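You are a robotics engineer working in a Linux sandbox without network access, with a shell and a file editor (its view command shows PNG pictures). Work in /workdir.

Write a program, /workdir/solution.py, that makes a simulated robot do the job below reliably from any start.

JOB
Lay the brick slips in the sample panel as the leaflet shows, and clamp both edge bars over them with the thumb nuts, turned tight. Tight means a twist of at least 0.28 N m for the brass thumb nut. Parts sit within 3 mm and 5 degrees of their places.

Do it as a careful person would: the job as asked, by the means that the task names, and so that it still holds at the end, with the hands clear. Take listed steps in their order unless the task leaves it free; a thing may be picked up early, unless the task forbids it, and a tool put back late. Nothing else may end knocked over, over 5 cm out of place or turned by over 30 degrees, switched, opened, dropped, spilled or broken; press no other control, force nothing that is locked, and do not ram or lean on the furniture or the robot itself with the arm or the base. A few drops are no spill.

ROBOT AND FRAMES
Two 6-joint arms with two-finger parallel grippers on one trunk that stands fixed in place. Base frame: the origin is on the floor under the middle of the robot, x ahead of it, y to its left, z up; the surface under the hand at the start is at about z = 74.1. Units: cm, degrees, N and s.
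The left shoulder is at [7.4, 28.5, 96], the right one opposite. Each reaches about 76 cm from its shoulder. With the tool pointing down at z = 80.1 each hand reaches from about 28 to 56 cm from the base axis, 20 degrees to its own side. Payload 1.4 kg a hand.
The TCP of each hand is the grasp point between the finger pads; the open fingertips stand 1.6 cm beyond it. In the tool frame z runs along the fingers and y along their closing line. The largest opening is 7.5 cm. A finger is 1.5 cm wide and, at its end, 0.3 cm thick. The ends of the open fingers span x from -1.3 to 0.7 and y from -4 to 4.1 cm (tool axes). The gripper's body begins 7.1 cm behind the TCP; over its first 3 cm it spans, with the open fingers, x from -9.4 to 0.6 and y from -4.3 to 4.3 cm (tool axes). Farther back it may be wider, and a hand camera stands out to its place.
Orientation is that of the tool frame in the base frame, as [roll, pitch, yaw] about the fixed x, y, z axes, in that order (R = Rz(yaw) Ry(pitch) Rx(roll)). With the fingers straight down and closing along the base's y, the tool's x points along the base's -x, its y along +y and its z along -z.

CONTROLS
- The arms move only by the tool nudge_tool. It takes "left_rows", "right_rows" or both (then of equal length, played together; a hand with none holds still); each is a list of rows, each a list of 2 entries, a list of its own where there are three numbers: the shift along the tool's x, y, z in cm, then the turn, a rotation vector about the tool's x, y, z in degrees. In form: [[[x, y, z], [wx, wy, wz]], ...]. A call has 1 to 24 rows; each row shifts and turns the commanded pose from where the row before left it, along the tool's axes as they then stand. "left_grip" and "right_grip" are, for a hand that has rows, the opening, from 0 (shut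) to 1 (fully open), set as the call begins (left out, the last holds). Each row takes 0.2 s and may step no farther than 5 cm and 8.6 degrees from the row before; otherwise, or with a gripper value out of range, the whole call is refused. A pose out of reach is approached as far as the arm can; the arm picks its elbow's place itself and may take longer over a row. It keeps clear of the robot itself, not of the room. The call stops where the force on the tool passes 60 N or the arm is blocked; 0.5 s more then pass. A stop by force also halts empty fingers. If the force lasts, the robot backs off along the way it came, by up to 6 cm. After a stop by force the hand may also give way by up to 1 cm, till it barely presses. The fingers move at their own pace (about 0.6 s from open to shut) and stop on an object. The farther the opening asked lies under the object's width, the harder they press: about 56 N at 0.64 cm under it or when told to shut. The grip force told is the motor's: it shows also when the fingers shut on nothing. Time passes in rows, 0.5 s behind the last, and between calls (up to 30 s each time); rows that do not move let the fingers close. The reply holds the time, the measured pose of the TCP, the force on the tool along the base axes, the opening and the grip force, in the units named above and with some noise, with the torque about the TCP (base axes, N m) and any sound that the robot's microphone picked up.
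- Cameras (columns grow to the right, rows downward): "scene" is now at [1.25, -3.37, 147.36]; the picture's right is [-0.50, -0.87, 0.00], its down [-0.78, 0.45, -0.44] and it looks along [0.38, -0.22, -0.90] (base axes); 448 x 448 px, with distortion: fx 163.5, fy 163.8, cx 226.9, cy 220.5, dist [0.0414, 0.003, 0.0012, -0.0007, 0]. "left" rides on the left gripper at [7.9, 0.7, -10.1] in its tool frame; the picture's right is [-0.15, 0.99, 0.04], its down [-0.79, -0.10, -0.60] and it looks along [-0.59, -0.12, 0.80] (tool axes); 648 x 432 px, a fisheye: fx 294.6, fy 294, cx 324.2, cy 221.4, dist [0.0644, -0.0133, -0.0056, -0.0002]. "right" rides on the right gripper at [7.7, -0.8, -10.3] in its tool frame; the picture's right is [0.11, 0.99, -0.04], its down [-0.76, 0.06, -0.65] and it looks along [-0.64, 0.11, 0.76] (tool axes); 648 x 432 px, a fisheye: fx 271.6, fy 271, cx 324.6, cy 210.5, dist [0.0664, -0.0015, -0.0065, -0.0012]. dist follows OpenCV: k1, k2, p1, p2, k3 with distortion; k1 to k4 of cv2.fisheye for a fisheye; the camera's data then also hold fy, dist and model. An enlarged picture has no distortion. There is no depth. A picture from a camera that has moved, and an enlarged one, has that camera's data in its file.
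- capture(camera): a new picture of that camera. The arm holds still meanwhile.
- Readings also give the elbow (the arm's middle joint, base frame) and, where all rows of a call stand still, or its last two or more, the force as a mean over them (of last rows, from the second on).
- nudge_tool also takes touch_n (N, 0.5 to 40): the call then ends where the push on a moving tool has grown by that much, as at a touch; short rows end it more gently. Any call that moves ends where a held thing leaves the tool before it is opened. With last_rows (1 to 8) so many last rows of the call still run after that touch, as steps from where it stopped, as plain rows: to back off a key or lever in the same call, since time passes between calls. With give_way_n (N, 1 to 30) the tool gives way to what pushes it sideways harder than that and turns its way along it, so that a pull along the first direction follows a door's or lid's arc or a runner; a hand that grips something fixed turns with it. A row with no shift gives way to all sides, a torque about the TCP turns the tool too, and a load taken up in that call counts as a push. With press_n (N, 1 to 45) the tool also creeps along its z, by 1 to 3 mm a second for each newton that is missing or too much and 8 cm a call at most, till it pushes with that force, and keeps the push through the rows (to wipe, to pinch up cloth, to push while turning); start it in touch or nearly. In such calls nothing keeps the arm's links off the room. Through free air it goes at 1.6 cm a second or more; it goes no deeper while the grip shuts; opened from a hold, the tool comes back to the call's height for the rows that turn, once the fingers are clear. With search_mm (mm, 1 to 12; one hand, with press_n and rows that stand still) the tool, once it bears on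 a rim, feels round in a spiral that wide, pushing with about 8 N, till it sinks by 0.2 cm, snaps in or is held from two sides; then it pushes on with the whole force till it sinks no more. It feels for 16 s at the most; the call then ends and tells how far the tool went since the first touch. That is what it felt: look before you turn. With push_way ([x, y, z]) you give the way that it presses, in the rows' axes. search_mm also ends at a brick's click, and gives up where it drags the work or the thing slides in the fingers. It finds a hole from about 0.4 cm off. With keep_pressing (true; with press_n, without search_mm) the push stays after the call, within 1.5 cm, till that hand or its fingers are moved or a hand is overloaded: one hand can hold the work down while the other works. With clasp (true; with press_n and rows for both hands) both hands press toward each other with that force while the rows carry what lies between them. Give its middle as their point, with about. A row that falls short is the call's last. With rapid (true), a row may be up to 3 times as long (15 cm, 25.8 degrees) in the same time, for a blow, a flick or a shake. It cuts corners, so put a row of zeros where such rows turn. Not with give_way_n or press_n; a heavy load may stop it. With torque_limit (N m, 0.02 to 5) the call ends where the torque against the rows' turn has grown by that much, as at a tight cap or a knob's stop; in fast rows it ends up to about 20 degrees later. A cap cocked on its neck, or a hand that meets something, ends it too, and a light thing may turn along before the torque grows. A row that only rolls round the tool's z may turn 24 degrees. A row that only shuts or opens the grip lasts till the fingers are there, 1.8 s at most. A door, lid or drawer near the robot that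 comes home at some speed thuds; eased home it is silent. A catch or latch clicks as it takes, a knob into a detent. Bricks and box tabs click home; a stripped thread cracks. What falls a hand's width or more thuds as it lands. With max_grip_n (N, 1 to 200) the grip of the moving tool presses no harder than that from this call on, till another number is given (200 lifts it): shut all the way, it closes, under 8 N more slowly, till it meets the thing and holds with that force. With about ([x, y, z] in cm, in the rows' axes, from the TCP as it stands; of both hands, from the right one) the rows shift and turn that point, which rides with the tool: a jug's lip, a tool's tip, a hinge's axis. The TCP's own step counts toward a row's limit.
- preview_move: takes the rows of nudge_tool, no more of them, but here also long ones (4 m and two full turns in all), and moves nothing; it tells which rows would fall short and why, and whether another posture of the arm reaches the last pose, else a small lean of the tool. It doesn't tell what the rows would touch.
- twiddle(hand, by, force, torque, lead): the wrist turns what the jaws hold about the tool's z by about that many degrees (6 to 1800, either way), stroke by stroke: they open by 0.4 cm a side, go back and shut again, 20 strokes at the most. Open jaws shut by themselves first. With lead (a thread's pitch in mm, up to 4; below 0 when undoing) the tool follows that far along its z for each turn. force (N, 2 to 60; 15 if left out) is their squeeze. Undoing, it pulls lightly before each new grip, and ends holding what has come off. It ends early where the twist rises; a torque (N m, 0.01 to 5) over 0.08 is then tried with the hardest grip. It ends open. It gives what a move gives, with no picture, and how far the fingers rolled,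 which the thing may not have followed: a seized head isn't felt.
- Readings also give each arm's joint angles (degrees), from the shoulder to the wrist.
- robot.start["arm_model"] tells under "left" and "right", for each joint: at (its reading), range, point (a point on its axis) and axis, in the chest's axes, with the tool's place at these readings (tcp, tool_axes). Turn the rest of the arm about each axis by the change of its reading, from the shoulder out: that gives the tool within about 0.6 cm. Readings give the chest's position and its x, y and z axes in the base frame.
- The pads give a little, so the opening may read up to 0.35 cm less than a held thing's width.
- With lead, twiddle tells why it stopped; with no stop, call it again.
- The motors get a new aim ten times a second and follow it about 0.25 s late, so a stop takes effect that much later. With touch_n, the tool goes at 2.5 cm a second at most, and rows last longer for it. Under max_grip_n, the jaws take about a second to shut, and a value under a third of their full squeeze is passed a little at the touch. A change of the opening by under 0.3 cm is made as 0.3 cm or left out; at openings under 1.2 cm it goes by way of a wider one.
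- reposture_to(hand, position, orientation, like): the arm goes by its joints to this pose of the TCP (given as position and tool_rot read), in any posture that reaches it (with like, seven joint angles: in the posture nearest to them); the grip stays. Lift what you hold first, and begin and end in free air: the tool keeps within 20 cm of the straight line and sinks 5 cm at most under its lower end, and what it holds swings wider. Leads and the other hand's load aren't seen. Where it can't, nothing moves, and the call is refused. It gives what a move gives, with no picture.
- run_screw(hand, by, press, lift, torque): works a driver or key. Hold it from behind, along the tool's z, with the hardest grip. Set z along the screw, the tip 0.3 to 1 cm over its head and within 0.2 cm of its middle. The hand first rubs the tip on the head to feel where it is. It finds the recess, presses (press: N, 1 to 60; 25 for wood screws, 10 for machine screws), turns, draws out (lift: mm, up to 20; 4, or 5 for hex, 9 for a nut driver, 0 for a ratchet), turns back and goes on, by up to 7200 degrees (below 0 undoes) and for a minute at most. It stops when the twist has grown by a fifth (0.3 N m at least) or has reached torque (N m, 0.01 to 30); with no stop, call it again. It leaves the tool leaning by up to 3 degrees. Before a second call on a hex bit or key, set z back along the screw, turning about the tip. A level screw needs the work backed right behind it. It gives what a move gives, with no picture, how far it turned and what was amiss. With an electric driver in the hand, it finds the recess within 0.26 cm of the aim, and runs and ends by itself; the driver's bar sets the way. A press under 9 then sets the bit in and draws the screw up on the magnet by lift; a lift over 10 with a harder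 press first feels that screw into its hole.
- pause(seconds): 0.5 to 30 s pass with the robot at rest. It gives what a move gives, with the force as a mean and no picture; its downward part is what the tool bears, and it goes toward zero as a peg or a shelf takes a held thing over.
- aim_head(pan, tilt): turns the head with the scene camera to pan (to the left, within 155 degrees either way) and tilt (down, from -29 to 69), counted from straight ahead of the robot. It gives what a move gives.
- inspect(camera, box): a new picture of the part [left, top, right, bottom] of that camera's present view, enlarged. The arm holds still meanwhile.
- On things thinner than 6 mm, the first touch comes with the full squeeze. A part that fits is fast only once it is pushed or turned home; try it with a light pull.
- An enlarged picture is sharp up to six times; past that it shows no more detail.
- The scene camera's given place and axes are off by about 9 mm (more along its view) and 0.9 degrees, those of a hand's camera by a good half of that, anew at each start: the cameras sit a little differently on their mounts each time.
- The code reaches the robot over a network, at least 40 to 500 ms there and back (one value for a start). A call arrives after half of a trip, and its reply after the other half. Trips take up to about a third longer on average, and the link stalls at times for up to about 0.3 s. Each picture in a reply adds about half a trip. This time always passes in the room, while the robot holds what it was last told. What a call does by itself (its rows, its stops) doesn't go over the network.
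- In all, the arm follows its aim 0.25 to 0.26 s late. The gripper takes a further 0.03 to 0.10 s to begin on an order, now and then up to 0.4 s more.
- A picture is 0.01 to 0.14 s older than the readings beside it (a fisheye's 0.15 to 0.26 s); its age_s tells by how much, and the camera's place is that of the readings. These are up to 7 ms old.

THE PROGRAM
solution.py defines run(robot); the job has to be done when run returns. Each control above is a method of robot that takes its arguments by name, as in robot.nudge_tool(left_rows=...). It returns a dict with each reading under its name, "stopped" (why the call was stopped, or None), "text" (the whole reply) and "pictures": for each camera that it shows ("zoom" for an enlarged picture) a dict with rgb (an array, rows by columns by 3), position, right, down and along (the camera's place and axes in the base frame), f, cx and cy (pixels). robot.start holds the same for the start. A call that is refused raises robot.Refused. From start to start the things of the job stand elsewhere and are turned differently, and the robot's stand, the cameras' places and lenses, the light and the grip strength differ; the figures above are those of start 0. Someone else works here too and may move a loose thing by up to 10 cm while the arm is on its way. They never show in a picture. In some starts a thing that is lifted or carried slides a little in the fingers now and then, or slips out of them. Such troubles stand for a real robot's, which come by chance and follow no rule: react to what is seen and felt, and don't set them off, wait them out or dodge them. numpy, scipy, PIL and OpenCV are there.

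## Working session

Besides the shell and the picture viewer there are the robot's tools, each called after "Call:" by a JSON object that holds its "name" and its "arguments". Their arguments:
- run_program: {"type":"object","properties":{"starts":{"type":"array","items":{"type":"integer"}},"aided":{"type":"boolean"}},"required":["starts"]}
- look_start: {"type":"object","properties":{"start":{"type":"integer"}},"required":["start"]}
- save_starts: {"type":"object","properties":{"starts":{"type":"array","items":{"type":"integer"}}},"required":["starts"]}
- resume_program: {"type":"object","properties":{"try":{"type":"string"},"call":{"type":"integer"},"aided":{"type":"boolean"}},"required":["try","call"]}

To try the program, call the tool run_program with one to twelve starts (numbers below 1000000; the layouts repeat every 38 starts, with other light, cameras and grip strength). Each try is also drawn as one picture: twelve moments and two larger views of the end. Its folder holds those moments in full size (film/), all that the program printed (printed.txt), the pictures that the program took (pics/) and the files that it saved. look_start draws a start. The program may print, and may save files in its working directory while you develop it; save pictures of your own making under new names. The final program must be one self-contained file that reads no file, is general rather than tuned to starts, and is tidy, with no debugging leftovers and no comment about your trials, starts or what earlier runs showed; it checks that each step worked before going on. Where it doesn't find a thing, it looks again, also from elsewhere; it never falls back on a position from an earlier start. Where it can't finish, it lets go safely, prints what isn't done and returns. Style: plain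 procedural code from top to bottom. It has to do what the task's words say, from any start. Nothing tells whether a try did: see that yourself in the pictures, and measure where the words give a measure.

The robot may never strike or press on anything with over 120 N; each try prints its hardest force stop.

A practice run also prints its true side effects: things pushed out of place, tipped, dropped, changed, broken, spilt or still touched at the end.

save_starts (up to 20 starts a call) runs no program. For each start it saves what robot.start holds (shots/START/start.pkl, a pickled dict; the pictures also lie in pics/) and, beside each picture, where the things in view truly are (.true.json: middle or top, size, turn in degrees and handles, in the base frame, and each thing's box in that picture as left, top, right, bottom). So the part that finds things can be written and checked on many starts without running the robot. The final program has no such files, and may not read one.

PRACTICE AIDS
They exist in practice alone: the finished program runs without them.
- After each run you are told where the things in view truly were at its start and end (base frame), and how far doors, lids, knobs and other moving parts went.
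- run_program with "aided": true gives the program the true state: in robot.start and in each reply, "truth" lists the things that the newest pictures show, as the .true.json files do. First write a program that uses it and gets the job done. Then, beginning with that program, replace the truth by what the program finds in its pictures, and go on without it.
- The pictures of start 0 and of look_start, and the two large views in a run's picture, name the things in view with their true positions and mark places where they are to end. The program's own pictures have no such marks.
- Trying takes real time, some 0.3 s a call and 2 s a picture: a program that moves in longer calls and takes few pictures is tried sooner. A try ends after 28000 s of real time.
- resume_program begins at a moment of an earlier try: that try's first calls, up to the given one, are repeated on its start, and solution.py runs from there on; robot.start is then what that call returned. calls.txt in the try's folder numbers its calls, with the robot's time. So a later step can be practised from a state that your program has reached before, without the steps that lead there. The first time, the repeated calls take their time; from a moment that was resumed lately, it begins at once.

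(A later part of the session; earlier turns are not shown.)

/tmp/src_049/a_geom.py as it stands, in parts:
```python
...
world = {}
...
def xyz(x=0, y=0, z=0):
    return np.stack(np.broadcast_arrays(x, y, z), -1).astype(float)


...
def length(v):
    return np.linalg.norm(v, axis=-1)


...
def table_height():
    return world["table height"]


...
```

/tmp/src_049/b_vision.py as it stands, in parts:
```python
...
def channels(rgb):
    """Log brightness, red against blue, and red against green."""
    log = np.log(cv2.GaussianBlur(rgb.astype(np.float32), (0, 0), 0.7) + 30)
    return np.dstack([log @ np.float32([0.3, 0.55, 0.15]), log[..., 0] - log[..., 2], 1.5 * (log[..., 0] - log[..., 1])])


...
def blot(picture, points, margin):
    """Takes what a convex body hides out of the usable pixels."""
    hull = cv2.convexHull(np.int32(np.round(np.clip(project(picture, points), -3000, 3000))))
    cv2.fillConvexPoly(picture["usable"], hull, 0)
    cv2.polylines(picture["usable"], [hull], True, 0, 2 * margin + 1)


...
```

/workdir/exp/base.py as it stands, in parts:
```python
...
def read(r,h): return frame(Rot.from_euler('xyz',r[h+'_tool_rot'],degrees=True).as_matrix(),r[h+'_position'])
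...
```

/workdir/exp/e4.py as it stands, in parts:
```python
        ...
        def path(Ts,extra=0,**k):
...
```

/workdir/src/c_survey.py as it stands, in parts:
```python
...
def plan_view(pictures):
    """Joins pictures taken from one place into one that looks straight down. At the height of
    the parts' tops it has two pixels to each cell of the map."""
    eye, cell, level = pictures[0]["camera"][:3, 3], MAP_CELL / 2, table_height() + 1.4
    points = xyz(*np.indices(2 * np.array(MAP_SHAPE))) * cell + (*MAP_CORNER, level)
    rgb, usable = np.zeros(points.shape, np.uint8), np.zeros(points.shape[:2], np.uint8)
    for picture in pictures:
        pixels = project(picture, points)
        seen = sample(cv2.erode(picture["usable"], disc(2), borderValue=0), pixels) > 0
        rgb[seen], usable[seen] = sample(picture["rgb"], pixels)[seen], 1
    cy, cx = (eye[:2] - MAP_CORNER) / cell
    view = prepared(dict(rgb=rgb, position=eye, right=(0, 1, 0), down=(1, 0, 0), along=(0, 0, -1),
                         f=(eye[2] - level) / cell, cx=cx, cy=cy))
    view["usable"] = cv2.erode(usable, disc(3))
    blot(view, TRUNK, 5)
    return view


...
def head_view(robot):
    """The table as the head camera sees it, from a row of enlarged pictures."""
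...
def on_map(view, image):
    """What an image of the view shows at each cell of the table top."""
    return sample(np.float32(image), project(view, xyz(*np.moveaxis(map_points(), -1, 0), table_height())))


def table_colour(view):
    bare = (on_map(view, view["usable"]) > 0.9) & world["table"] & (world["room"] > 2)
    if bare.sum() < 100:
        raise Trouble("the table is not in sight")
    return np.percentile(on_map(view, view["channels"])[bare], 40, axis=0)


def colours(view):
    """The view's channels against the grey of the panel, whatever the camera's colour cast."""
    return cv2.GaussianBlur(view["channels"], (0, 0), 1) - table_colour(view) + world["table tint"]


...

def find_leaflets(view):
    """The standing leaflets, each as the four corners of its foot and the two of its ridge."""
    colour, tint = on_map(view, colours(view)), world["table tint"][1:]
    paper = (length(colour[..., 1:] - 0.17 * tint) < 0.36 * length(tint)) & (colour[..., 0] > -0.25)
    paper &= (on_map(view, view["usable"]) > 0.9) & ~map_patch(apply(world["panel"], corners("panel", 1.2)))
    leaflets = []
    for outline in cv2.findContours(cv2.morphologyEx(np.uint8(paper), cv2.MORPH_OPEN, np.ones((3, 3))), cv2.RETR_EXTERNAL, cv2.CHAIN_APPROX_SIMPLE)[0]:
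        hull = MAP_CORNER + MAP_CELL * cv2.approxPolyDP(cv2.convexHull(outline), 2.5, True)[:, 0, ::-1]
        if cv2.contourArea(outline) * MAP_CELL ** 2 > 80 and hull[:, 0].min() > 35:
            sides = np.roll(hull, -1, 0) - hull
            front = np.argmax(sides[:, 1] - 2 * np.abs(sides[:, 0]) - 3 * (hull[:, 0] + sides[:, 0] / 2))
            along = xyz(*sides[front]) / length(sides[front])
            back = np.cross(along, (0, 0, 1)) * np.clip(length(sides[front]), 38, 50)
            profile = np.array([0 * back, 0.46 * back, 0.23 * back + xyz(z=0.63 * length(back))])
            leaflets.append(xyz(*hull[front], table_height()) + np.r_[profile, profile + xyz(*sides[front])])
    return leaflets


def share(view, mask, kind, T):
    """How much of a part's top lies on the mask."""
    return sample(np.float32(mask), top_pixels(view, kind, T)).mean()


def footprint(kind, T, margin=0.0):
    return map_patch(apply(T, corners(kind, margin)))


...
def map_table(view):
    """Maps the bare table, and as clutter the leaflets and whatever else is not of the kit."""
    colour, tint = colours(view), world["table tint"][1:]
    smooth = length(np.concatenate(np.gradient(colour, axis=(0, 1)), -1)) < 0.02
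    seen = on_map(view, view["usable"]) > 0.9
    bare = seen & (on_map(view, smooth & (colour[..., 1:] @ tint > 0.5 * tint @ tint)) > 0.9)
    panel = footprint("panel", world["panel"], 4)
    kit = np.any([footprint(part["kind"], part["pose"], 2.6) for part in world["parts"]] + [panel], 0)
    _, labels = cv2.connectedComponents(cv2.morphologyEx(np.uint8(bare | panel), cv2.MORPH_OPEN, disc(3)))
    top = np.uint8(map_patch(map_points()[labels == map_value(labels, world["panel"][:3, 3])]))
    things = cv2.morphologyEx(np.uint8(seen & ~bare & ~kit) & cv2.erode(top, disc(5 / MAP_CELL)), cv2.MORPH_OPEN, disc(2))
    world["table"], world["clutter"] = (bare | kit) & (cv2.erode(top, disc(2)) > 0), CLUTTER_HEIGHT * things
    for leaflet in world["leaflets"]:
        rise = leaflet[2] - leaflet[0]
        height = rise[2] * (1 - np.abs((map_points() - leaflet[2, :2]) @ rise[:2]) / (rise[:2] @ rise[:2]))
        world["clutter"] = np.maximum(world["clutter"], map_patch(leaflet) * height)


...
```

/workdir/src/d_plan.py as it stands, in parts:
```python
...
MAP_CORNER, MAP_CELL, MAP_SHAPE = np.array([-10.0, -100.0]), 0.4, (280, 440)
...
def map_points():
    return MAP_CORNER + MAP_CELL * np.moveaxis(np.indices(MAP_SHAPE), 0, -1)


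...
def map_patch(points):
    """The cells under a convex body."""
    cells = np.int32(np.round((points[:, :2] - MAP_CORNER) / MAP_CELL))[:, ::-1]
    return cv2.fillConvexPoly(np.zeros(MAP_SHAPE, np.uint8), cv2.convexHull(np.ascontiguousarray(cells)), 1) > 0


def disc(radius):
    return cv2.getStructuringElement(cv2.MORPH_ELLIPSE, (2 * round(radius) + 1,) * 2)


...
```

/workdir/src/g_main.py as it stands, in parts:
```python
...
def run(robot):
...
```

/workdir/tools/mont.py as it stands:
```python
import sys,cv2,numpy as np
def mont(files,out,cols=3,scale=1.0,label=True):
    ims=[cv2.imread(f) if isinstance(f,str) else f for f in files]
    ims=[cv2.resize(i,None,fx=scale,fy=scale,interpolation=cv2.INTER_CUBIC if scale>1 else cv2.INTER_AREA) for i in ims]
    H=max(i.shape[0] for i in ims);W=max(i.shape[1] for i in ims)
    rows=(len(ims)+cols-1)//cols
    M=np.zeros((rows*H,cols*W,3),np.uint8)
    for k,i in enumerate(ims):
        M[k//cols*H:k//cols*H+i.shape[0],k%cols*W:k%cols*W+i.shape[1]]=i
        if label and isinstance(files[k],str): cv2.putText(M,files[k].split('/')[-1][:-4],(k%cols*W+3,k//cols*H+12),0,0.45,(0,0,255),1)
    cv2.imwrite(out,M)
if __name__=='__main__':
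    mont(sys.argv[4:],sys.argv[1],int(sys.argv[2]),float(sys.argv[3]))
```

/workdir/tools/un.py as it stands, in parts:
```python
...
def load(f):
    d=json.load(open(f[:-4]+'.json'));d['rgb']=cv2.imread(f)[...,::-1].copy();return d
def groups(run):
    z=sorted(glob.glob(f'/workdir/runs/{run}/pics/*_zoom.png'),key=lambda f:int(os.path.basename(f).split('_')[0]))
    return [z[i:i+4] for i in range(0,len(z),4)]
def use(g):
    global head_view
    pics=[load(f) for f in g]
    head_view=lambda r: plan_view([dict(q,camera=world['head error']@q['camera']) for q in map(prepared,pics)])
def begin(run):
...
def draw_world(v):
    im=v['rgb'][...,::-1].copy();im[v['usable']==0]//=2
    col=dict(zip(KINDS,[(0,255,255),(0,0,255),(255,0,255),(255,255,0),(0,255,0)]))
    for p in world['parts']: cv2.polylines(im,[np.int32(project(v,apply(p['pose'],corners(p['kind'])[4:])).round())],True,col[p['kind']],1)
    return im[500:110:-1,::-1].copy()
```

View /tmp/a.png

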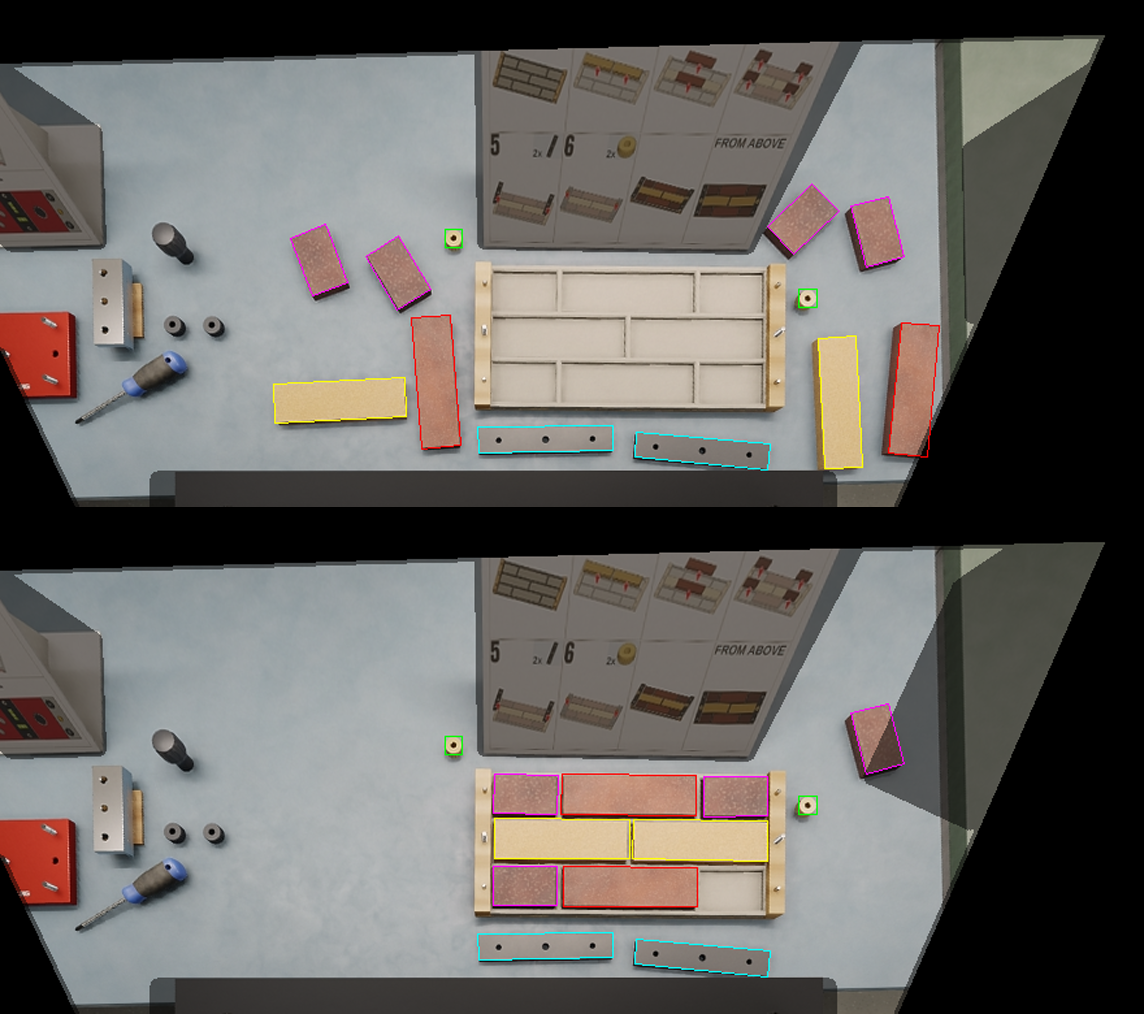

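```bash
cd /workdir; cat > /tmp/t4.py <<'E'
exec(open('/workdir/tools/un.py').read())
ims=[]
for fn in sorted(glob.glob('/tmp/lf/*.pkl')):
    w,V=pickle.load(open(fn,'rb'));world.clear();world.update(w);world['parts']=[]
    s=int(fn.split('start')[1][:-4])
    out=[];c=None;pcs=[]
    for k,view in enumerate(V):
        view['channels']=channels(view['rgb'])
        L=find_leaflets(view)
        near=[l for l in L if abs(l[:,1].mean()-w['panel'][1,3])<35]
        if c is None: c=near[0][:,:2].mean(0)
        col=on_map(view,colours(view));m=(length(map_points()-c)<8)&(on_map(view,view['usable'])>.9)
        pc=np.median(col[m&(col[...,0]>np.median(col[m][:,0]))],0);tint=w['table tint'][1:];pcs.append(pc)
        out.append('%d/%d %.1f (%.2f)'%(len(near),len(L),min([length(l[:,:2].mean(0)-c) for l in L]+[99]),length(pc[1:]-.17*tint)/length(tint)))
        if s==1004 and k in (0,3):
            for lf in L: blot(view,lf,3)
            ims.append(draw_world(view))
    print(s,w['table tint'],np.mean(pcs,0).round(3).tolist(),' | '.join(out[::2]))
mont(ims,'/tmp/a.png',1,1.0)
E
python3 /tmp/t4.py | sed -E 's/([0-9]\.[0-9]{3})[0-9]+/\1/g'
```

```text
101 [-0.14 -0.16 -0.08] [0.072, 0.009, 0.001] 1/2 0.0 (0.23) | 1/2 0.0 (0.23) | 1/2 0.0 (0.22)
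120 [-0.16 -0.18 -0.08] [0.125, 0.002, 0.010] 1/2 0.0 (0.20) | 1/2 0.0 (0.20) | 1/2 0.0 (0.22)
133 [-0.19 -0.16 -0.14] [0.050, -0.028, -0.004] 1/2 0.0 (0.10) | 1/2 0.0 (0.09) | 1/2 0.0 (0.09)
147 [-0.1  -0.16 -0.08] [0.119, -0.009, -0.007] 1/2 0.0 (0.10) | 1/2 0.0 (0.10) | 1/2 0.2 (0.10)
160 [-0.06 -0.16 -0.14] [0.093, -0.017, -0.001] 1/2 0.0 (0.11) | 1/2 0.0 (0.11) | 1/2 0.0 (0.12)
178 [-0.05 -0.17 -0.09] [0.079, 0.0, -0.006] 1/1 0.0 (0.15) | 1/1 1.8 (0.16) | 1/1 2.2 (0.16)
56 [-0.02 -0.12 -0.11] [0.096, -0.013, 0.009] 1/2 0.0 (0.18) | 1/2 0.0 (0.18) | 1/2 0.0 (0.17)
60 [-0.07 -0.11 -0.1 ] [0.063, -0.014, -0.004] 1/2 0.0 (0.09) | 1/2 0.0 (0.08) | 1/2 0.0 (0.09)
101 [-0.14 -0.16 -0.08] [0.075, 0.010, -0.0] 1/2 0.0 (0.22) | 1/2 0.0 (0.23) | 1/2 0.0 (0.22)
205 [-0.11 -0.17 -0.08] [0.014, 0.020, -0.0] 1/2 0.0 (0.27) | 1/2 0.0 (0.28) | 1/2 0.0 (0.29)
218 [-0.17 -0.15 -0.12] [0.082, -0.019, -0.002] 1/3 0.0 (0.10) | 1/3 0.0 (0.10) | 1/2 0.0 (0.10)
231 [-0.2  -0.14 -0.12] [0.050, 0.004, 0.003] 1/2 0.0 (0.19) | 1/2 0.0 (0.19) | 1/2 0.0 (0.20)
244 [-0.15 -0.17 -0.13] [0.075, 0.016, 0.008] 1/1 0.0 (0.26) | 1/1 0.0 (0.25) | 1/1 0.0 (0.25)
257 [-0.05 -0.15 -0.11] [0.039, -0.020, -0.021] 1/2 0.0 (0.03) | 1/2 0.0 (0.03) | 1/2 0.0 (0.03)
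1000 [-0.18 -0.14 -0.11] [0.128, -0.008, 0.002] 1/2 0.0 (0.13) | 1/2 0.0 (0.14) | 1/2 0.0 (0.15)
1001 [-0.14 -0.16 -0.1 ] [0.032, -0.004, -0.012] 1/2 0.0 (0.12) | 1/2 0.0 (0.12) | 1/2 0.0 (0.12)
1002 [-0.25 -0.18 -0.12] [0.039, -0.008, -0.004] 1/2 0.0 (0.12) | 1/2 0.0 (0.13) | 1/2 0.3 (0.12)
1003 [-0.16 -0.13 -0.08] [0.076, -0.004, -0.008] 1/2 0.0 (0.12) | 1/2 0.0 (0.12) | 1/2 0.0 (0.12)
1004 [-0.13 -0.14 -0.11] [0.109, 0.028, -0.003] 1/1 0.0 (0.25) | 3/3 5.2 (0.33) | 3/3 5.0 (0.34)
1005 [-0.16 -0.21 -0.2 ] [-0.003, 0.004, -0.004] 1/2 0.0 (0.14) | 1/1 0.0 (0.18) | 1/1 0.0 (0.19)
1006 [-0.12 -0.16 -0.16] [0.171, -0.007, 0.012] 1/2 0.0 (0.20) | 1/2 0.0 (0.19) | 1/2 0.0 (0.20)Traceback (most recent call last):
  File "/tmp/t4.py", line 11, in <module>
    if c is None: c=near[0][:,:2].mean(0)
                    ~~~~^^^
IndexError: list index out of range
```

View /tmp/a.png

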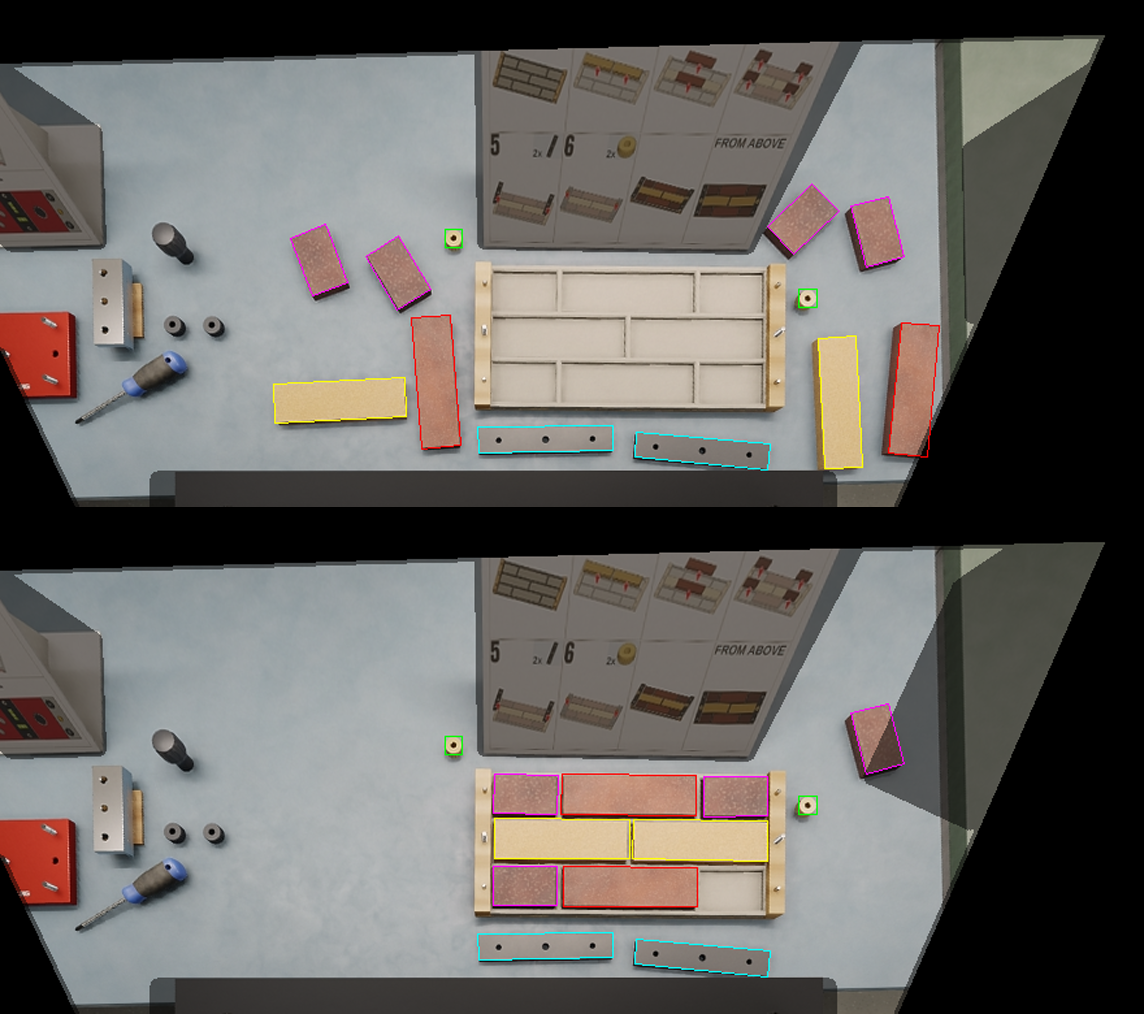

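```bash
cd /workdir; sed -i 's/if c is None: c=near\[0\]\[:,:2\].mean(0)/if c is None: c=min(L,key=lambda l:abs(l[:,1].mean()-w["panel"][1,3]))[:,:2].mean(0)/; s/if s==1004 and k in (0,3):/if (s,k) in ((1004,3),(1007,0)) and len(ims)<2:/' /tmp/t4.py; python3 /tmp/t4.py | sed -E 's/([0-9]\.[0-9]{3})[0-9]+/\1/g' | tail -20
```

```text
1007 [-0.11 -0.13 -0.08] [-0.020, -0.023, -0.037] 0/1 0.0 (0.16) | 0/1 0.2 (0.15) | 0/1 5.9 (0.15)
1008 [-0.01 -0.21 -0.15] [0.180, 0.013, -0.008] 1/2 0.0 (0.20) | 1/2 0.0 (0.20) | 1/2 0.0 (0.20)
1009 [-0.23 -0.14 -0.08] [0.037, -0.014, -0.014] 1/1 0.0 (0.06) | 1/1 0.0 (0.06) | 1/1 0.0 (0.06)
1001 [-0.13 -0.16 -0.1 ] [0.030, -0.004, -0.012] 1/2 0.0 (0.12) | 1/2 0.0 (0.12) | 1/2 0.0 (0.12)
1002 [-0.25 -0.18 -0.12] [0.037, -0.008, -0.004] 1/2 0.0 (0.12) | 1/2 0.0 (0.13) | 1/2 0.0 (0.12)
1005 [-0.16 -0.21 -0.2 ] [-0.001, 0.004, -0.004] 1/2 0.0 (0.14) | 1/1 0.2 (0.18) | 1/1 0.2 (0.20)
1007 [-0.11 -0.13 -0.08] [-0.020, -0.024, -0.037] 0/1 0.0 (0.16) | 0/1 0.2 (0.15) | 0/1 0.2 (0.15)
1009 [-0.23 -0.14 -0.08] [0.039, -0.014, -0.014] 1/1 0.0 (0.06) | 1/1 0.0 (0.06) | 1/1 0.5 (0.06)
1010 [-0.13 -0.14 -0.11] [0.187, -0.003, 0.008] 1/2 0.0 (0.19) | 1/2 0.0 (0.20) | 1/2 0.0 (0.20)
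1011 [-0.05 -0.2  -0.12] [0.150, -0.001, -0.004] 1/2 0.0 (0.14) | 1/2 2.7 (0.16) | 1/2 2.5 (0.16)
1012 [-0.23 -0.13 -0.08] [0.064, -0.018, -0.007] 1/2 0.0 (0.04) | 1/2 0.0 (0.05) | 1/2 0.0 (0.06)
1013 [-0.2  -0.13 -0.12] [0.037, -0.012, 0.0] 1/2 0.0 (0.12) | 1/2 0.0 (0.13) | 1/2 0.2 (0.14)
1014 [-0.16 -0.15 -0.11] [0.190, -0.007, 0.0] 1/2 0.0 (0.14) | 1/2 0.0 (0.15) | 1/2 0.0 (0.14)
1015 [-0.13 -0.15 -0.11] [0.131, -0.016, 0.004] 1/3 0.0 (0.13) | 1/3 0.0 (0.14) | 1/3 0.0 (0.15) | 1/3 0.0 (0.14)
1016 [-0.06 -0.14 -0.12] [0.090, -0.016, -0.009] 1/3 0.0 (0.07) | 1/3 0.0 (0.07) | 1/3 0.0 (0.07)
1017 [-0.02 -0.16 -0.1 ] [0.032, -0.030, -0.016] 1/2 0.0 (0.03) | 1/2 0.0 (0.02) | 1/2 0.0 (0.02)
1018 [-0.05 -0.21 -0.13] [0.050, -0.059, -0.030] 1/2 0.0 (0.11) | 1/2 0.0 (0.11) | 1/2 0.2 (0.11)
1019 [-0.16 -0.12 -0.08] [0.041, -0.014, -0.010] 1/2 0.0 (0.04) | 1/2 0.0 (0.04) | 1/2 0.0 (0.05)
1020 [-0.   -0.15 -0.14] [0.143, 0.025, 0.039] 1/2 0.0 (0.39) | 1/2 0.2 (0.39) | 1/2 0.0 (0.39)
1021 [-0.2  -0.11 -0.07] [0.025, 0.004, -0.009] 0/1 0.0 (0.18) | 0/1 0.0 (0.18) | 0/1 0.0 (0.18)
```

View /tmp/a.png

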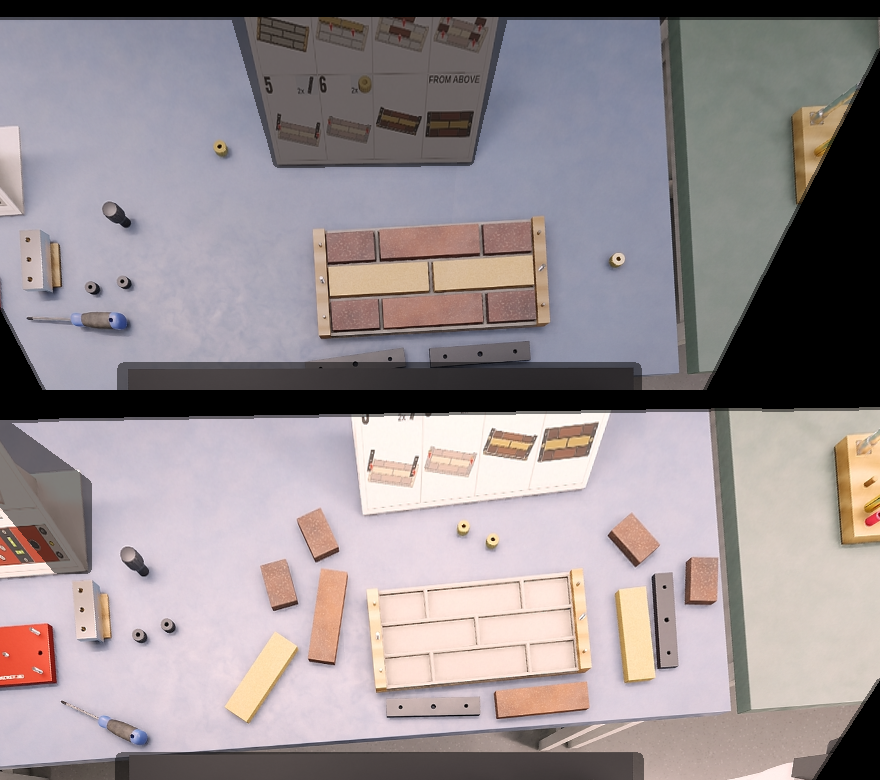

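```bash
cd /workdir; cat > /tmp/t5.py <<'E'
import os
os.environ['OMP_NUM_THREADS']='1';os.environ['OPENBLAS_NUM_THREADS']='1'
exec(open('/workdir/tools/un.py').read())
cv2.setNumThreads(1)
def groups(run):
    z=sorted(glob.glob(f'/workdir/runs/{run}/pics/*_zoom.png'),key=lambda f:int(os.path.basename(f).split('_')[0]))
    G=[];last=-1e9
    for f in z:
        j=json.load(open(f[:-4]+'.json'))
        if j['position'][2]<140: continue
        if j['cx']>=last: G.append([])
        G[-1].append(f);last=j['cx']
    return [g for g in G if len(g)>=3]
def job(run):
    s=int(run.split('start')[1]);fn=f'/tmp/lf2/{s}.pkl'
    if os.path.exists(fn): return
    try: G=begin(run)
    except Exception as e:
        print(run,'ERR',repr(e));return
    out=[]
    for k in sorted({0,len(G)//2,len(G)-1}):
        use(G[k]);v=head_view(None)
        out.append({a:b for a,b in v.items() if a!='channels'})
    pickle.dump((dict(world),out),open(fn,'wb'))
os.makedirs('/tmp/lf2',exist_ok=True)
from multiprocessing import Pool
R={}
for r in sorted(os.listdir('/workdir/runs')):
    if int(r[:3])>=33 and len(groups(r))>=2: R[int(r.split('start')[1])]=r
print(len(R),flush=True)
with Pool(2) as p: p.map(job,list(R.values()),1)
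E
time python3 /tmp/t5.py; ls /tmp/lf2 | wc -l; ls shots | wc -l
```

```text
80
80
43
real	6m45.930s
user	13m3.051s
sys	0m6.682s
```

```bash
cd /workdir; cat > /tmp/t6.py <<'E'
exec(open('/workdir/tools/un.py').read())
D={}
for fn in glob.glob('/tmp/lf2/*.pkl'):
    s=int(os.path.basename(fn)[:-4]);D[s]=pickle.load(open(fn,'rb'))
    for v in D[s][1]: v['channels']=channels(v['rgb'])
def truth(s):
    T={t['name']:t for d in glob.glob('/workdir/shots/*') if int(d.split('/')[-1])%38==s%38 for f in glob.glob(d+'/pics/*.true.json') for t in json.load(open(f))['things'] if t['name'] in('sample panel',) or (t['name']=='leaflet' and abs(t['centre'][1])<45)}
    return T
E
cat > /tmp/t7.py <<'E'
exec(open('/tmp/t6.py').read())
for s in sorted(D):
    w,V=D[s];world.clear();world.update(w);T=truth(s);out=[]
    for view in V:
        L=find_leaflets(view)
        near=[l for l in L if abs(l[:,1].mean()-w['panel'][1,3])<40]
        out.append('%d/%d '%(len(near),len(L))+' '.join('(%.1f,%.1f w%.1f)'%(*((l[0]+l[3])/2-w['panel'][:3,3])[:2],length(l[0]-l[3])) for l in near[:1]))
    tr=''
    if 'leaflet' in T:
        t=T['leaflet'];a=np.radians(t['yaw']);f=np.array(t['centre'][:2])-T['sample panel']['centre'][:2]+t['size'][1]/2*np.array([np.sin(a),-np.cos(a)]);tr='(%.1f,%.1f w%.1f)'%(*f,t['size'][0])
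    print(s,s%38,tr,'|',' | '.join(dict.fromkeys(out)))
E
python3 /tmp/t7.py | sort -n -k2 | cut -c1-110
```

```text
0 0  | 1/2 (21.9,6.0 w40.3)
1 1 (20.2,1.9 w44.5) | 1/2 (20.6,2.2 w44.7) | 1/2 (20.6,2.4 w44.3)
2 2  | 1/2 (21.3,-0.9 w39.0)
231 3 (21.0,-1.7 w40.3) | 1/2 (21.4,-2.0 w40.1)
3 3 (21.0,-1.7 w40.3) | 1/2 (21.5,-1.7 w40.1) | 1/2 (21.3,-1.7 w40.1) | 1/2 (25.1,20.1 w40.1)
4 4  | 1/2 (26.8,0.9 w39.0) | 1/2 (27.0,1.1 w39.5)
5 5 (24.9,-9.3 w39.7) | 1/2 (25.3,-9.1 w39.6)
120 6  | 1/2 (24.9,-10.7 w41.0)
6 6  | 1/2 (24.8,-10.1 w40.5) | 1/2 (24.8,-10.3 w40.9)
7 7  | 1/2 (23.7,-1.5 w44.5) | 1/2 (23.5,-1.5 w44.6)
160 8  | 1/2 (25.5,-1.4 w45.0)
8 8  | 1/2 (25.5,-1.2 w44.9)
313 9 (25.9,-3.2 w39.6) | 1/2 (26.3,-3.4 w39.5)
351 9 (25.9,-3.2 w39.6) | 1/2 (26.3,-4.1 w39.5)
389 9 (25.9,-3.2 w39.6) | 1/2 (26.2,-3.3 w39.5)
9 9 (25.9,-3.2 w39.6) | 1/2 (26.3,-3.9 w39.5)
10 10 (24.3,-7.7 w41.6) | 1/2 (24.7,-7.6 w41.6)
11 11  | 1/2 (25.0,-2.8 w39.5) | 1/2 (24.8,-2.4 w38.6)
1000 12  | 1/2 (21.8,-0.4 w38.4)
12 12  | 1/2 (21.8,-0.4 w38.8)
1001 13  | 1/2 (21.4,3.1 w41.3)
13 13  | 1/2 (21.5,3.5 w41.4)
1002 14  | 1/2 (20.7,5.5 w44.3)
14 14  | 1/2 (20.8,5.5 w44.7) | 1/2 (20.6,5.3 w44.3)
1003 15  | 1/2 (22.1,6.2 w41.6)
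15 15  | 1/2 (22.1,5.8 w41.6)
205 15  | 1/2 (22.3,5.6 w41.6)
53 15  | 1/2 (22.0,6.0 w41.6) | 1/2 (22.2,6.0 w41.6)
1004 16  | 1/1 (24.2,11.4 w39.2)
16 16  | 1/1 (24.5,10.9 w39.6) | 1/1 (24.3,11.1 w39.2)
244 16  | 1/1 (24.4,11.1 w39.6)
358 16  | 1/1 (24.5,10.8 w39.6) | 1/1 (24.3,11.0 w39.2)
396 16  | 1/1 (24.2,11.0 w39.2)
1005 17 (25.3,0.8 w42.8) | 1/2 (25.8,0.8 w42.5) | 1/1 (25.8,0.8 w42.5)
17 17 (25.3,0.8 w42.8) | 1/2 (25.8,0.8 w42.9)
1006 18  | 1/2 (25.4,-2.4 w38.7)
18 18  | 1/2 (25.8,-1.9 w38.6) | 1/2 (25.8,-2.1 w39.0)
56 18  | 1/2 (25.7,-2.6 w39.0)
1007 19  | 0/1 
133 19  | 1/2 (27.4,0.9 w44.7) | 1/2 (27.4,0.7 w45.1)
19 19  | 1/2 (27.4,0.3 w45.1) | 1/2 (27.0,0.7 w44.3) | 1/2 (27.2,0.3 w45.1)
1008 20 (23.7,-3.3 w42.3) | 1/2 (24.3,-3.5 w42.5)
20 20 (23.7,-3.3 w42.3) | 1/2 (24.3,-3.2 w42.4)
1009 21  | 1/1 (24.7,-2.5 w41.6) | 1/1 (24.9,-2.9 w42.4)
21 21  | 1/1 (25.1,-2.6 w42.4) | 1/2 (25.1,-2.6 w42.4)
1010 22  | 1/2 (17.8,2.1 w44.4)
22 22  | 1/2 (17.9,2.2 w44.4) | 1/2 (17.9,2.0 w44.8)
60 22  | 1/2 (17.6,1.3 w42.4) | 1/2 (17.6,1.7 w43.2) | 1/2 (17.6,1.5 w42.8)
1011 23  | 1/2 (23.5,-9.2 w40.6) | 1/2 (23.7,-6.8 w45.3)
23 23  | 1/2 (23.5,-6.6 w44.6) | 1/2 (23.9,-6.4 w44.9)
1012 24 (23.2,2.5 w39.1) | 1/2 (23.5,2.4 w38.5)
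24 24 (23.2,2.5 w39.1) | 1/2 (23.5,2.2 w38.8)
101 25  | 1/2 (20.5,-1.0 w43.6)
1013 25  | 1/2 (20.5,-0.6 w43.2)
25 25  | 1/2 (20.5,-0.8 w43.6)
1014 26  | 1/2 (20.7,-3.6 w44.4)
178 26  | 1/1 (20.8,-3.8 w44.4) | 1/1 (20.6,-5.4 w41.2) | 1/1 (20.6,-5.8 w40.4)
26 26  | 1/1 (21.0,-3.9 w44.4)
1015 27 (14.7,1.5 w41.2) | 1/3 (15.1,1.5 w41.6)
27 27 (14.7,1.5 w41.2) | 1/2 (15.0,1.3 w41.6)
1016 28  | 1/3 (25.1,-4.3 w43.9)
218 28  | 1/2 (25.2,-4.8 w44.3) | 1/3 (25.2,-4.8 w44.3)
28 28  | 1/2 (25.2,-4.7 w43.8)
1017 29  | 1/2 (23.6,2.5 w43.7)
257 29  | 1/2 (23.6,2.9 w43.3)
29 29  | 1/2 (23.8,3.3 w43.7)
1018 30  | 1/2 (25.7,-6.8 w44.0)
30 30  | 1/2 (25.3,-6.8 w44.4)
1019 31  | 1/2 (23.7,5.3 w44.0)
31 31  | 1/2 (24.0,5.3 w44.4) | 1/2 (24.0,5.5 w44.0)
1020 32  | 1/2 (21.1,-1.5 w41.7) | 1/2 (20.9,-1.5 w41.8)
32 32  | 1/2 (21.1,-1.8 w41.7) | 1/2 (21.3,-1.8 w41.7)
1021 33  | 0/1 
147 33  | 1/2 (23.6,-4.0 w41.6) | 1/2 (23.4,-4.0 w41.6)
33 33  | 1/2 (23.5,-3.8 w41.2)
34 34 (23.9,1.3 w43.4) | 1/2 (24.3,0.9 w43.2)
35 35  | 1/2 (22.6,-7.3 w43.7)
36 36  | 1/3 (23.1,-0.7 w42.0)
74 36  | 1/2 (22.9,-0.6 w41.6)
37 37  | 1/3 (25.0,4.6 w43.6) | 1/2 (25.0,4.6 w43.6)
```

```bash
cd /workdir; cat > /tmp/t8.py <<'E'
exec(open('/tmp/t6.py').read())
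ims=[]
for s,k in ((1011,0),(178,2),(60,0),(1021,0),(1007,0),(1020,0),(3,2),(36,0)):
    w,V=D[s];world.clear();world.update(w);view=V[k]
    colour=colours(view);tint=w['table tint'][1:]
    paper = (length(colour[..., 1:] - 0.17 * tint) < 0.36 * length(tint)) & (colour[..., 0] > -0.25)
    im=view['rgb'][...,::-1].copy();a=im.copy();a[paper]=(0,0,255)
    for i in (im,a):
        i=i[500:200:-1,::-1].copy();cv2.putText(i,str(s),(5,30),0,1,(0,255,0),2);ims.append(i)
mont(ims,'/tmp/a.png',2,.68)
E
python3 /tmp/t8.py
```

```text
(no output)
```

View /tmp/a.png

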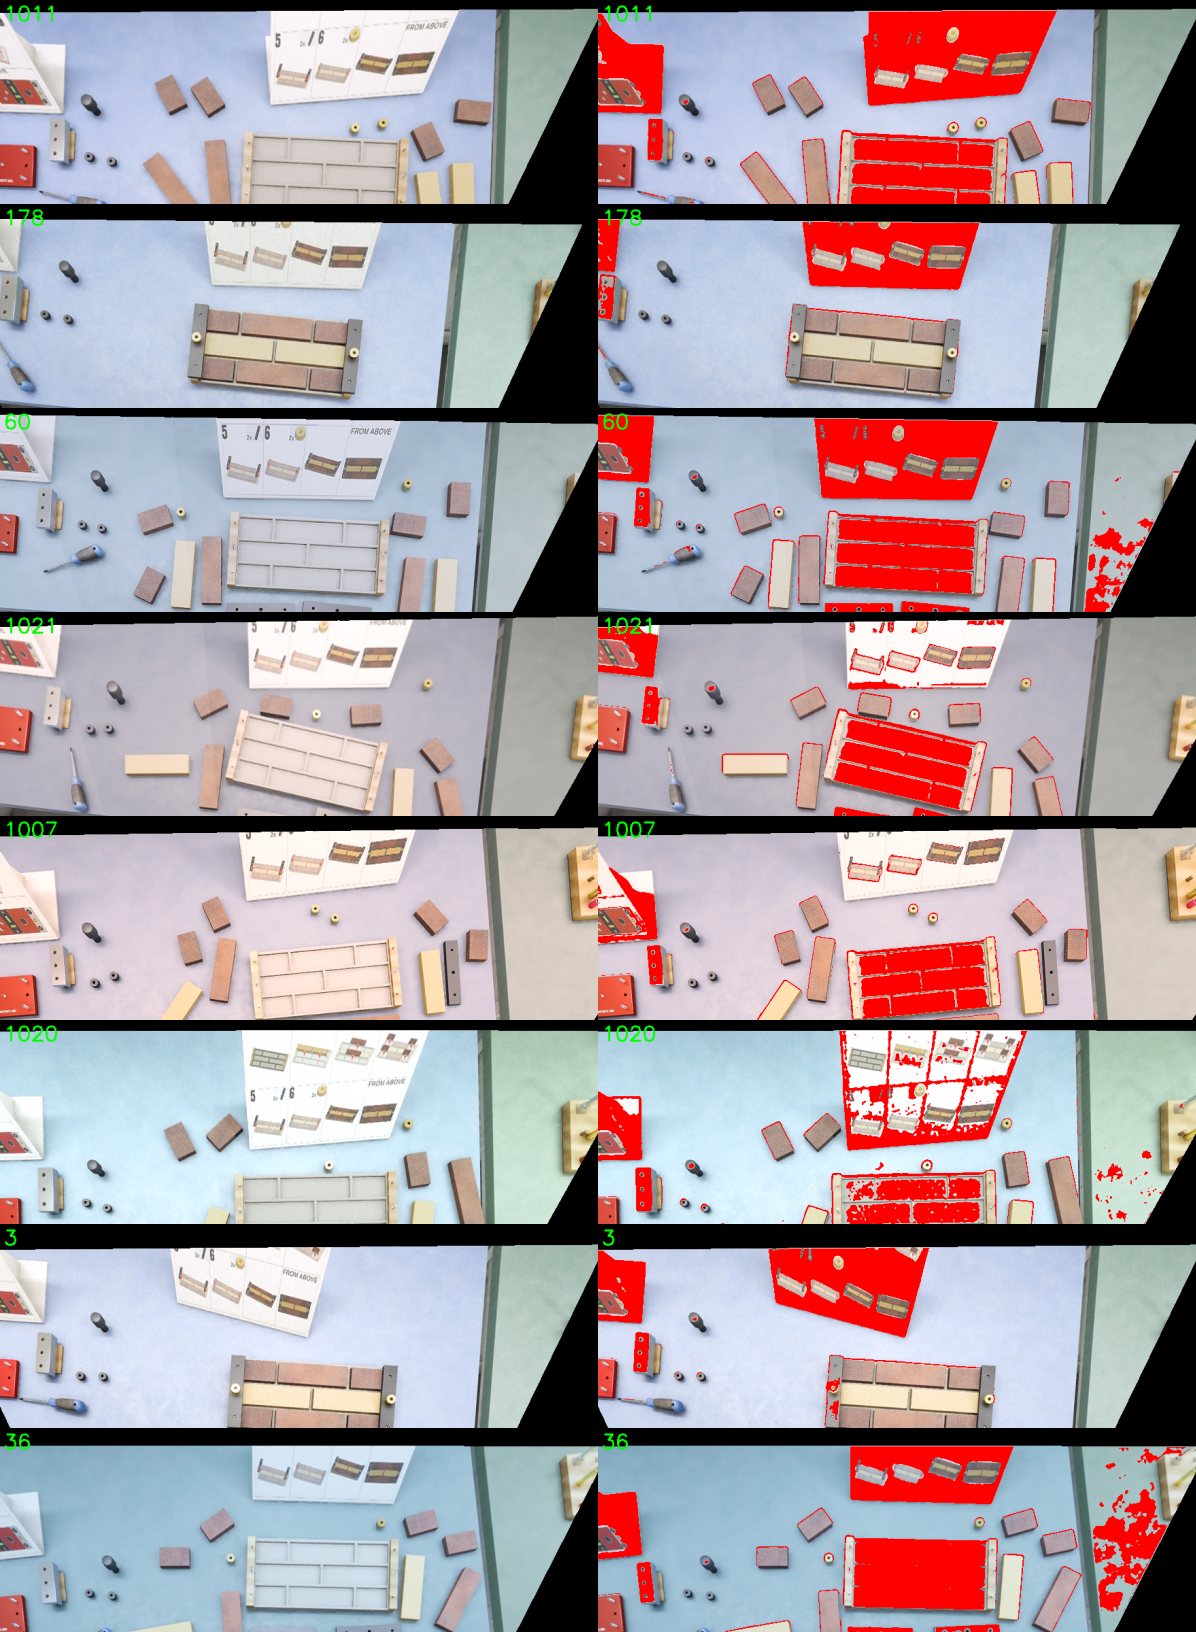

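```bash
cd /workdir; cat tools/ed.py; cat > /tmp/e1.py <<'E'
exec(open('/workdir/tools/ed.py').read())
s=open(C).read()
a=s.index('def find_leaflets(view):');b=s.index('def share(view')
s=s[:a]+'''def is_smooth(colour):
    return length(np.concatenate(np.gradient(colour, axis=(0, 1)), -1)) < 0.02


def is_paper(view, colour):
    """Paper has the hue of the panel. Where it is too bright for the camera, it fades from that to white."""
    tint, hue = world["table tint"][1:], colour[..., 1:]
    white = tint - table_colour(view)[1:]
    fading = np.clip(hue @ white / (white @ white + 1e-6), 0, 1) * (view["rgb"].max(-1) > 245)
    return (length(hue - fading[..., None] * white - 0.12 * tint) < 0.41 * length(tint)) & (colour[..., 0] > -0.25)


def find_leaflets(view):
    """The standing leaflets, each as the four corners of its foot and the two of its ridge. They
    are the large patches of paper that have print on them."""
    colour, leaflets = colours(view), []
    paper = (on_map(view, is_paper(view, colour) & view["usable"]) > 0.5) & ~footprint("panel", world["panel"], 1.2)
    plain = on_map(view, is_smooth(colour) | (view["usable"] == 0))
    for outline in cv2.findContours(cv2.morphologyEx(np.uint8(paper), cv2.MORPH_OPEN, np.ones((3, 3))), cv2.RETR_EXTERNAL, cv2.CHAIN_APPROX_NONE)[0]:
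        hull, border = (MAP_CORNER + MAP_CELL * cells[:, 0, ::-1] for cells in (cv2.approxPolyDP(cv2.convexHull(outline), 2.5, True), outline))
        inside = cv2.erode(np.uint8(map_patch(hull)), disc(4)) > 0
        if cv2.contourArea(outline) * MAP_CELL ** 2 > 80 and hull[:, 0].min() > 35 and plain[inside].sum() < 0.87 * inside.sum():
            sides = np.roll(hull, -1, 0) - hull
            front = np.argmax(sides[:, 1] - 2 * np.abs(sides[:, 0]) - 3 * (hull[:, 0] + sides[:, 0] / 2))
            along = xyz(*sides[front]) / length(sides[front])
            back, border = np.cross(along, (0, 0, 1)), xyz(*(border - hull[front]).T)
            foot = border[np.abs(border @ back) < 1.5] @ along
            size = np.clip(np.ptp(foot), 38, 50)
            profile = xyz(*hull[front], table_height()) + size * np.array([0 * back, 0.46 * back, 0.23 * back + xyz(z=0.63)])
            leaflets.append(np.r_[profile + foot.min() * along, profile + foot.max() * along])
    return leaflets


'''+s[b:]
s=s.replace('''    smooth = length(np.concatenate(np.gradient(colour, axis=(0, 1)), -1)) < 0.02
    seen = on_map(view, view["usable"]) > 0.9
    bare = seen & (on_map(view, smooth & (''','''    seen = on_map(view, view["usable"]) > 0.9
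    bare = seen & (on_map(view, is_smooth(colour) & (''')
open(C,'w').write(s)
E
python3 /tmp/e1.py; python3 /tmp/t7.py | sort -n -k2 | sed -E 's/\.[0-9]([,) ])/\1/g' | cut -c1-100
```

```text
import re
def sub(f,a,b,n=1):
    s=open(f).read();assert a in s,(f,a);open(f,'w').write(s.replace(a,b,n))
def subfn(f,name,new):
    s=open(f).read()
    i=s.index('\ndef %s('%name)+1;m=re.search(r'\n\n\n',s[i:]);j=i+m.start() if m else len(s)
    open(f,'w').write(s[:i]+new.strip('\n')+s[j:] if new else s[:i]+s[j+3:])
A,B,C,D,E,F,G=['/workdir/src/'+n+'.py' for n in 'a_geom b_vision c_survey d_plan e_arm f_skills g_main'.split()]
0 0  | 1/2 (21,6 w40) | 1/2 (21,5 w41)
1 1 (20,1 w44) | 1/2 (20,1 w45)
2 2  | 1/2 (21,-1 w39) | 1/2 (21,-1 w39)
231 3 (21,-1 w40) | 1/2 (21,-2 w40)
3 3 (21,-1 w40) | 1/2 (21,-1 w40) | 1/2 (25,20 w40)
4 4  | 1/2 (26,0 w40) | 1/2 (26,0 w40) | 1/2 (26,0 w40)
5 5 (24,-9 w39) | 1/2 (25,-9 w40)
120 6  | 1/2 (24,-11 w41)
6 6  | 1/2 (24,-10 w41)
7 7  | 1/2 (23,-2 w45) | 1/2 (23,-2 w45)
160 8  | 1/2 (25,-1 w45)
8 8  | 1/2 (25,-1 w45)
313 9 (25,-3 w39) | 1/2 (26,-3 w40)
351 9 (25,-3 w39) | 1/2 (26,-4 w40)
389 9 (25,-3 w39) | 1/2 (26,-3 w40)
9 9 (25,-3 w39) | 1/2 (26,-4 w40)
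10 10 (24,-7 w41) | 1/2 (24,-8 w42) | 1/2 (24,-8 w42)
11 11  | 1/2 (24,-3 w39) | 1/2 (25,-3 w40)
1000 12  | 1/2 (21,-0 w39) | 1/2 (22,-0 w39)
12 12  | 1/2 (21,-0 w39)
1001 13  | 1/2 (21,2 w41)
13 13  | 1/2 (21,3 w42) | 1/2 (21,3 w42)
1002 14  | 1/2 (20,5 w45) | 1/2 (20,5 w45)
14 14  | 1/2 (20,5 w45) | 1/2 (20,5 w45)
1003 15  | 1/2 (22,6 w42) | 1/2 (22,6 w42) | 1/2 (21,6 w42)
15 15  | 1/2 (22,5 w42) | 1/2 (22,5 w42)
205 15  | 1/2 (22,5 w42)
53 15  | 1/2 (22,5 w42)
1004 16  | 1/1 (24,11 w40)
16 16  | 1/1 (24,10 w39) | 1/1 (24,11 w40)
244 16  | 1/1 (24,11 w40)
358 16  | 1/1 (24,11 w40)
396 16  | 1/1 (24,11 w40)
1005 17 (25,0 w42) | 1/2 (25,0 w43) | 1/1 (26,0 w43) | 1/1 (26,0 w43)
17 17 (25,0 w42) | 1/2 (25,0 w43)
1006 18  | 1/2 (25,-2 w40) | 1/2 (25,-2 w39)
18 18  | 1/2 (25,-2 w39)
56 18  | 1/2 (25,-2 w39) | 1/2 (25,-2 w39) | 1/2 (25,-2 w39)
1007 19  | 1/2 (27,-0 w46)
133 19  | 1/2 (27,0 w46)
19 19  | 1/2 (27,-0 w46) | 1/2 (27,-0 w46)
1008 20 (23,-3 w42) | 1/2 (24,-3 w43)
20 20 (23,-3 w42) | 1/2 (24,-3 w42)
1009 21  | 1/1 (24,-3 w43)
21 21  | 1/1 (24,-2 w42) | 1/1 (25,-2 w42)
1010 22  | 1/2 (17,1 w45) | 1/2 (17,2 w45) | 1/2 (17,1 w45)
22 22  | 1/2 (17,1 w45)
60 22  | 1/2 (17,2 w45)
1011 23  | 1/2 (23,-7 w46) | 1/2 (23,-7 w46)
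23 23  | 1/2 (23,-7 w46) | 1/2 (23,-7 w46)
1012 24 (23,2 w39) | 1/2 (23,2 w39)
24 24 (23,2 w39) | 1/2 (23,2 w39) | 1/2 (23,1 w39)
101 25  | 1/2 (20,-1 w44)
1013 25  | 1/2 (20,-1 w44)
25 25  | 1/2 (20,-1 w44)
1014 26  | 1/1 (20,-3 w44)
178 26  | 1/1 (20,-3 w44)
26 26  | 1/1 (21,-4 w44)
1015 27 (14,1 w41) | 1/2 (15,1 w42)
27 27 (14,1 w41) | 1/2 (15,1 w42)
1016 28  | 1/2 (25,-5 w45)
218 28  | 1/2 (25,-5 w44)
28 28  | 1/2 (25,-5 w45)
1017 29  | 1/2 (23,2 w44)
257 29  | 1/2 (23,2 w44) | 1/2 (23,2 w44)
29 29  | 1/2 (23,2 w44) | 1/2 (24,2 w44)
1018 30  | 1/2 (25,-7 w44)
30 30  | 1/2 (25,-7 w44)
1019 31  | 1/2 (23,4 w44)
31 31  | 1/2 (23,5 w44) | 1/2 (23,4 w44)
1020 32  | 1/2 (21,-1 w42)
32 32  | 1/2 (21,-2 w42) | 1/2 (21,-2 w42)
1021 33  | 1/2 (23,-4 w42) | 1/2 (23,-4 w42) | 1/2 (23,-4 w41)
147 33  | 1/2 (23,-4 w42) | 1/2 (23,-4 w42)
33 33  | 1/2 (23,-4 w42)
34 34 (23,1 w43) | 1/2 (24,0 w44) | 1/2 (24,0 w43)
35 35  | 1/2 (22,-7 w44)
36 36  | 1/2 (23,-0 w42) | 1/2 (23,-0 w42)
74 36  | 1/2 (22,-0 w42)
37 37  | 1/2 (24,4 w44)
```

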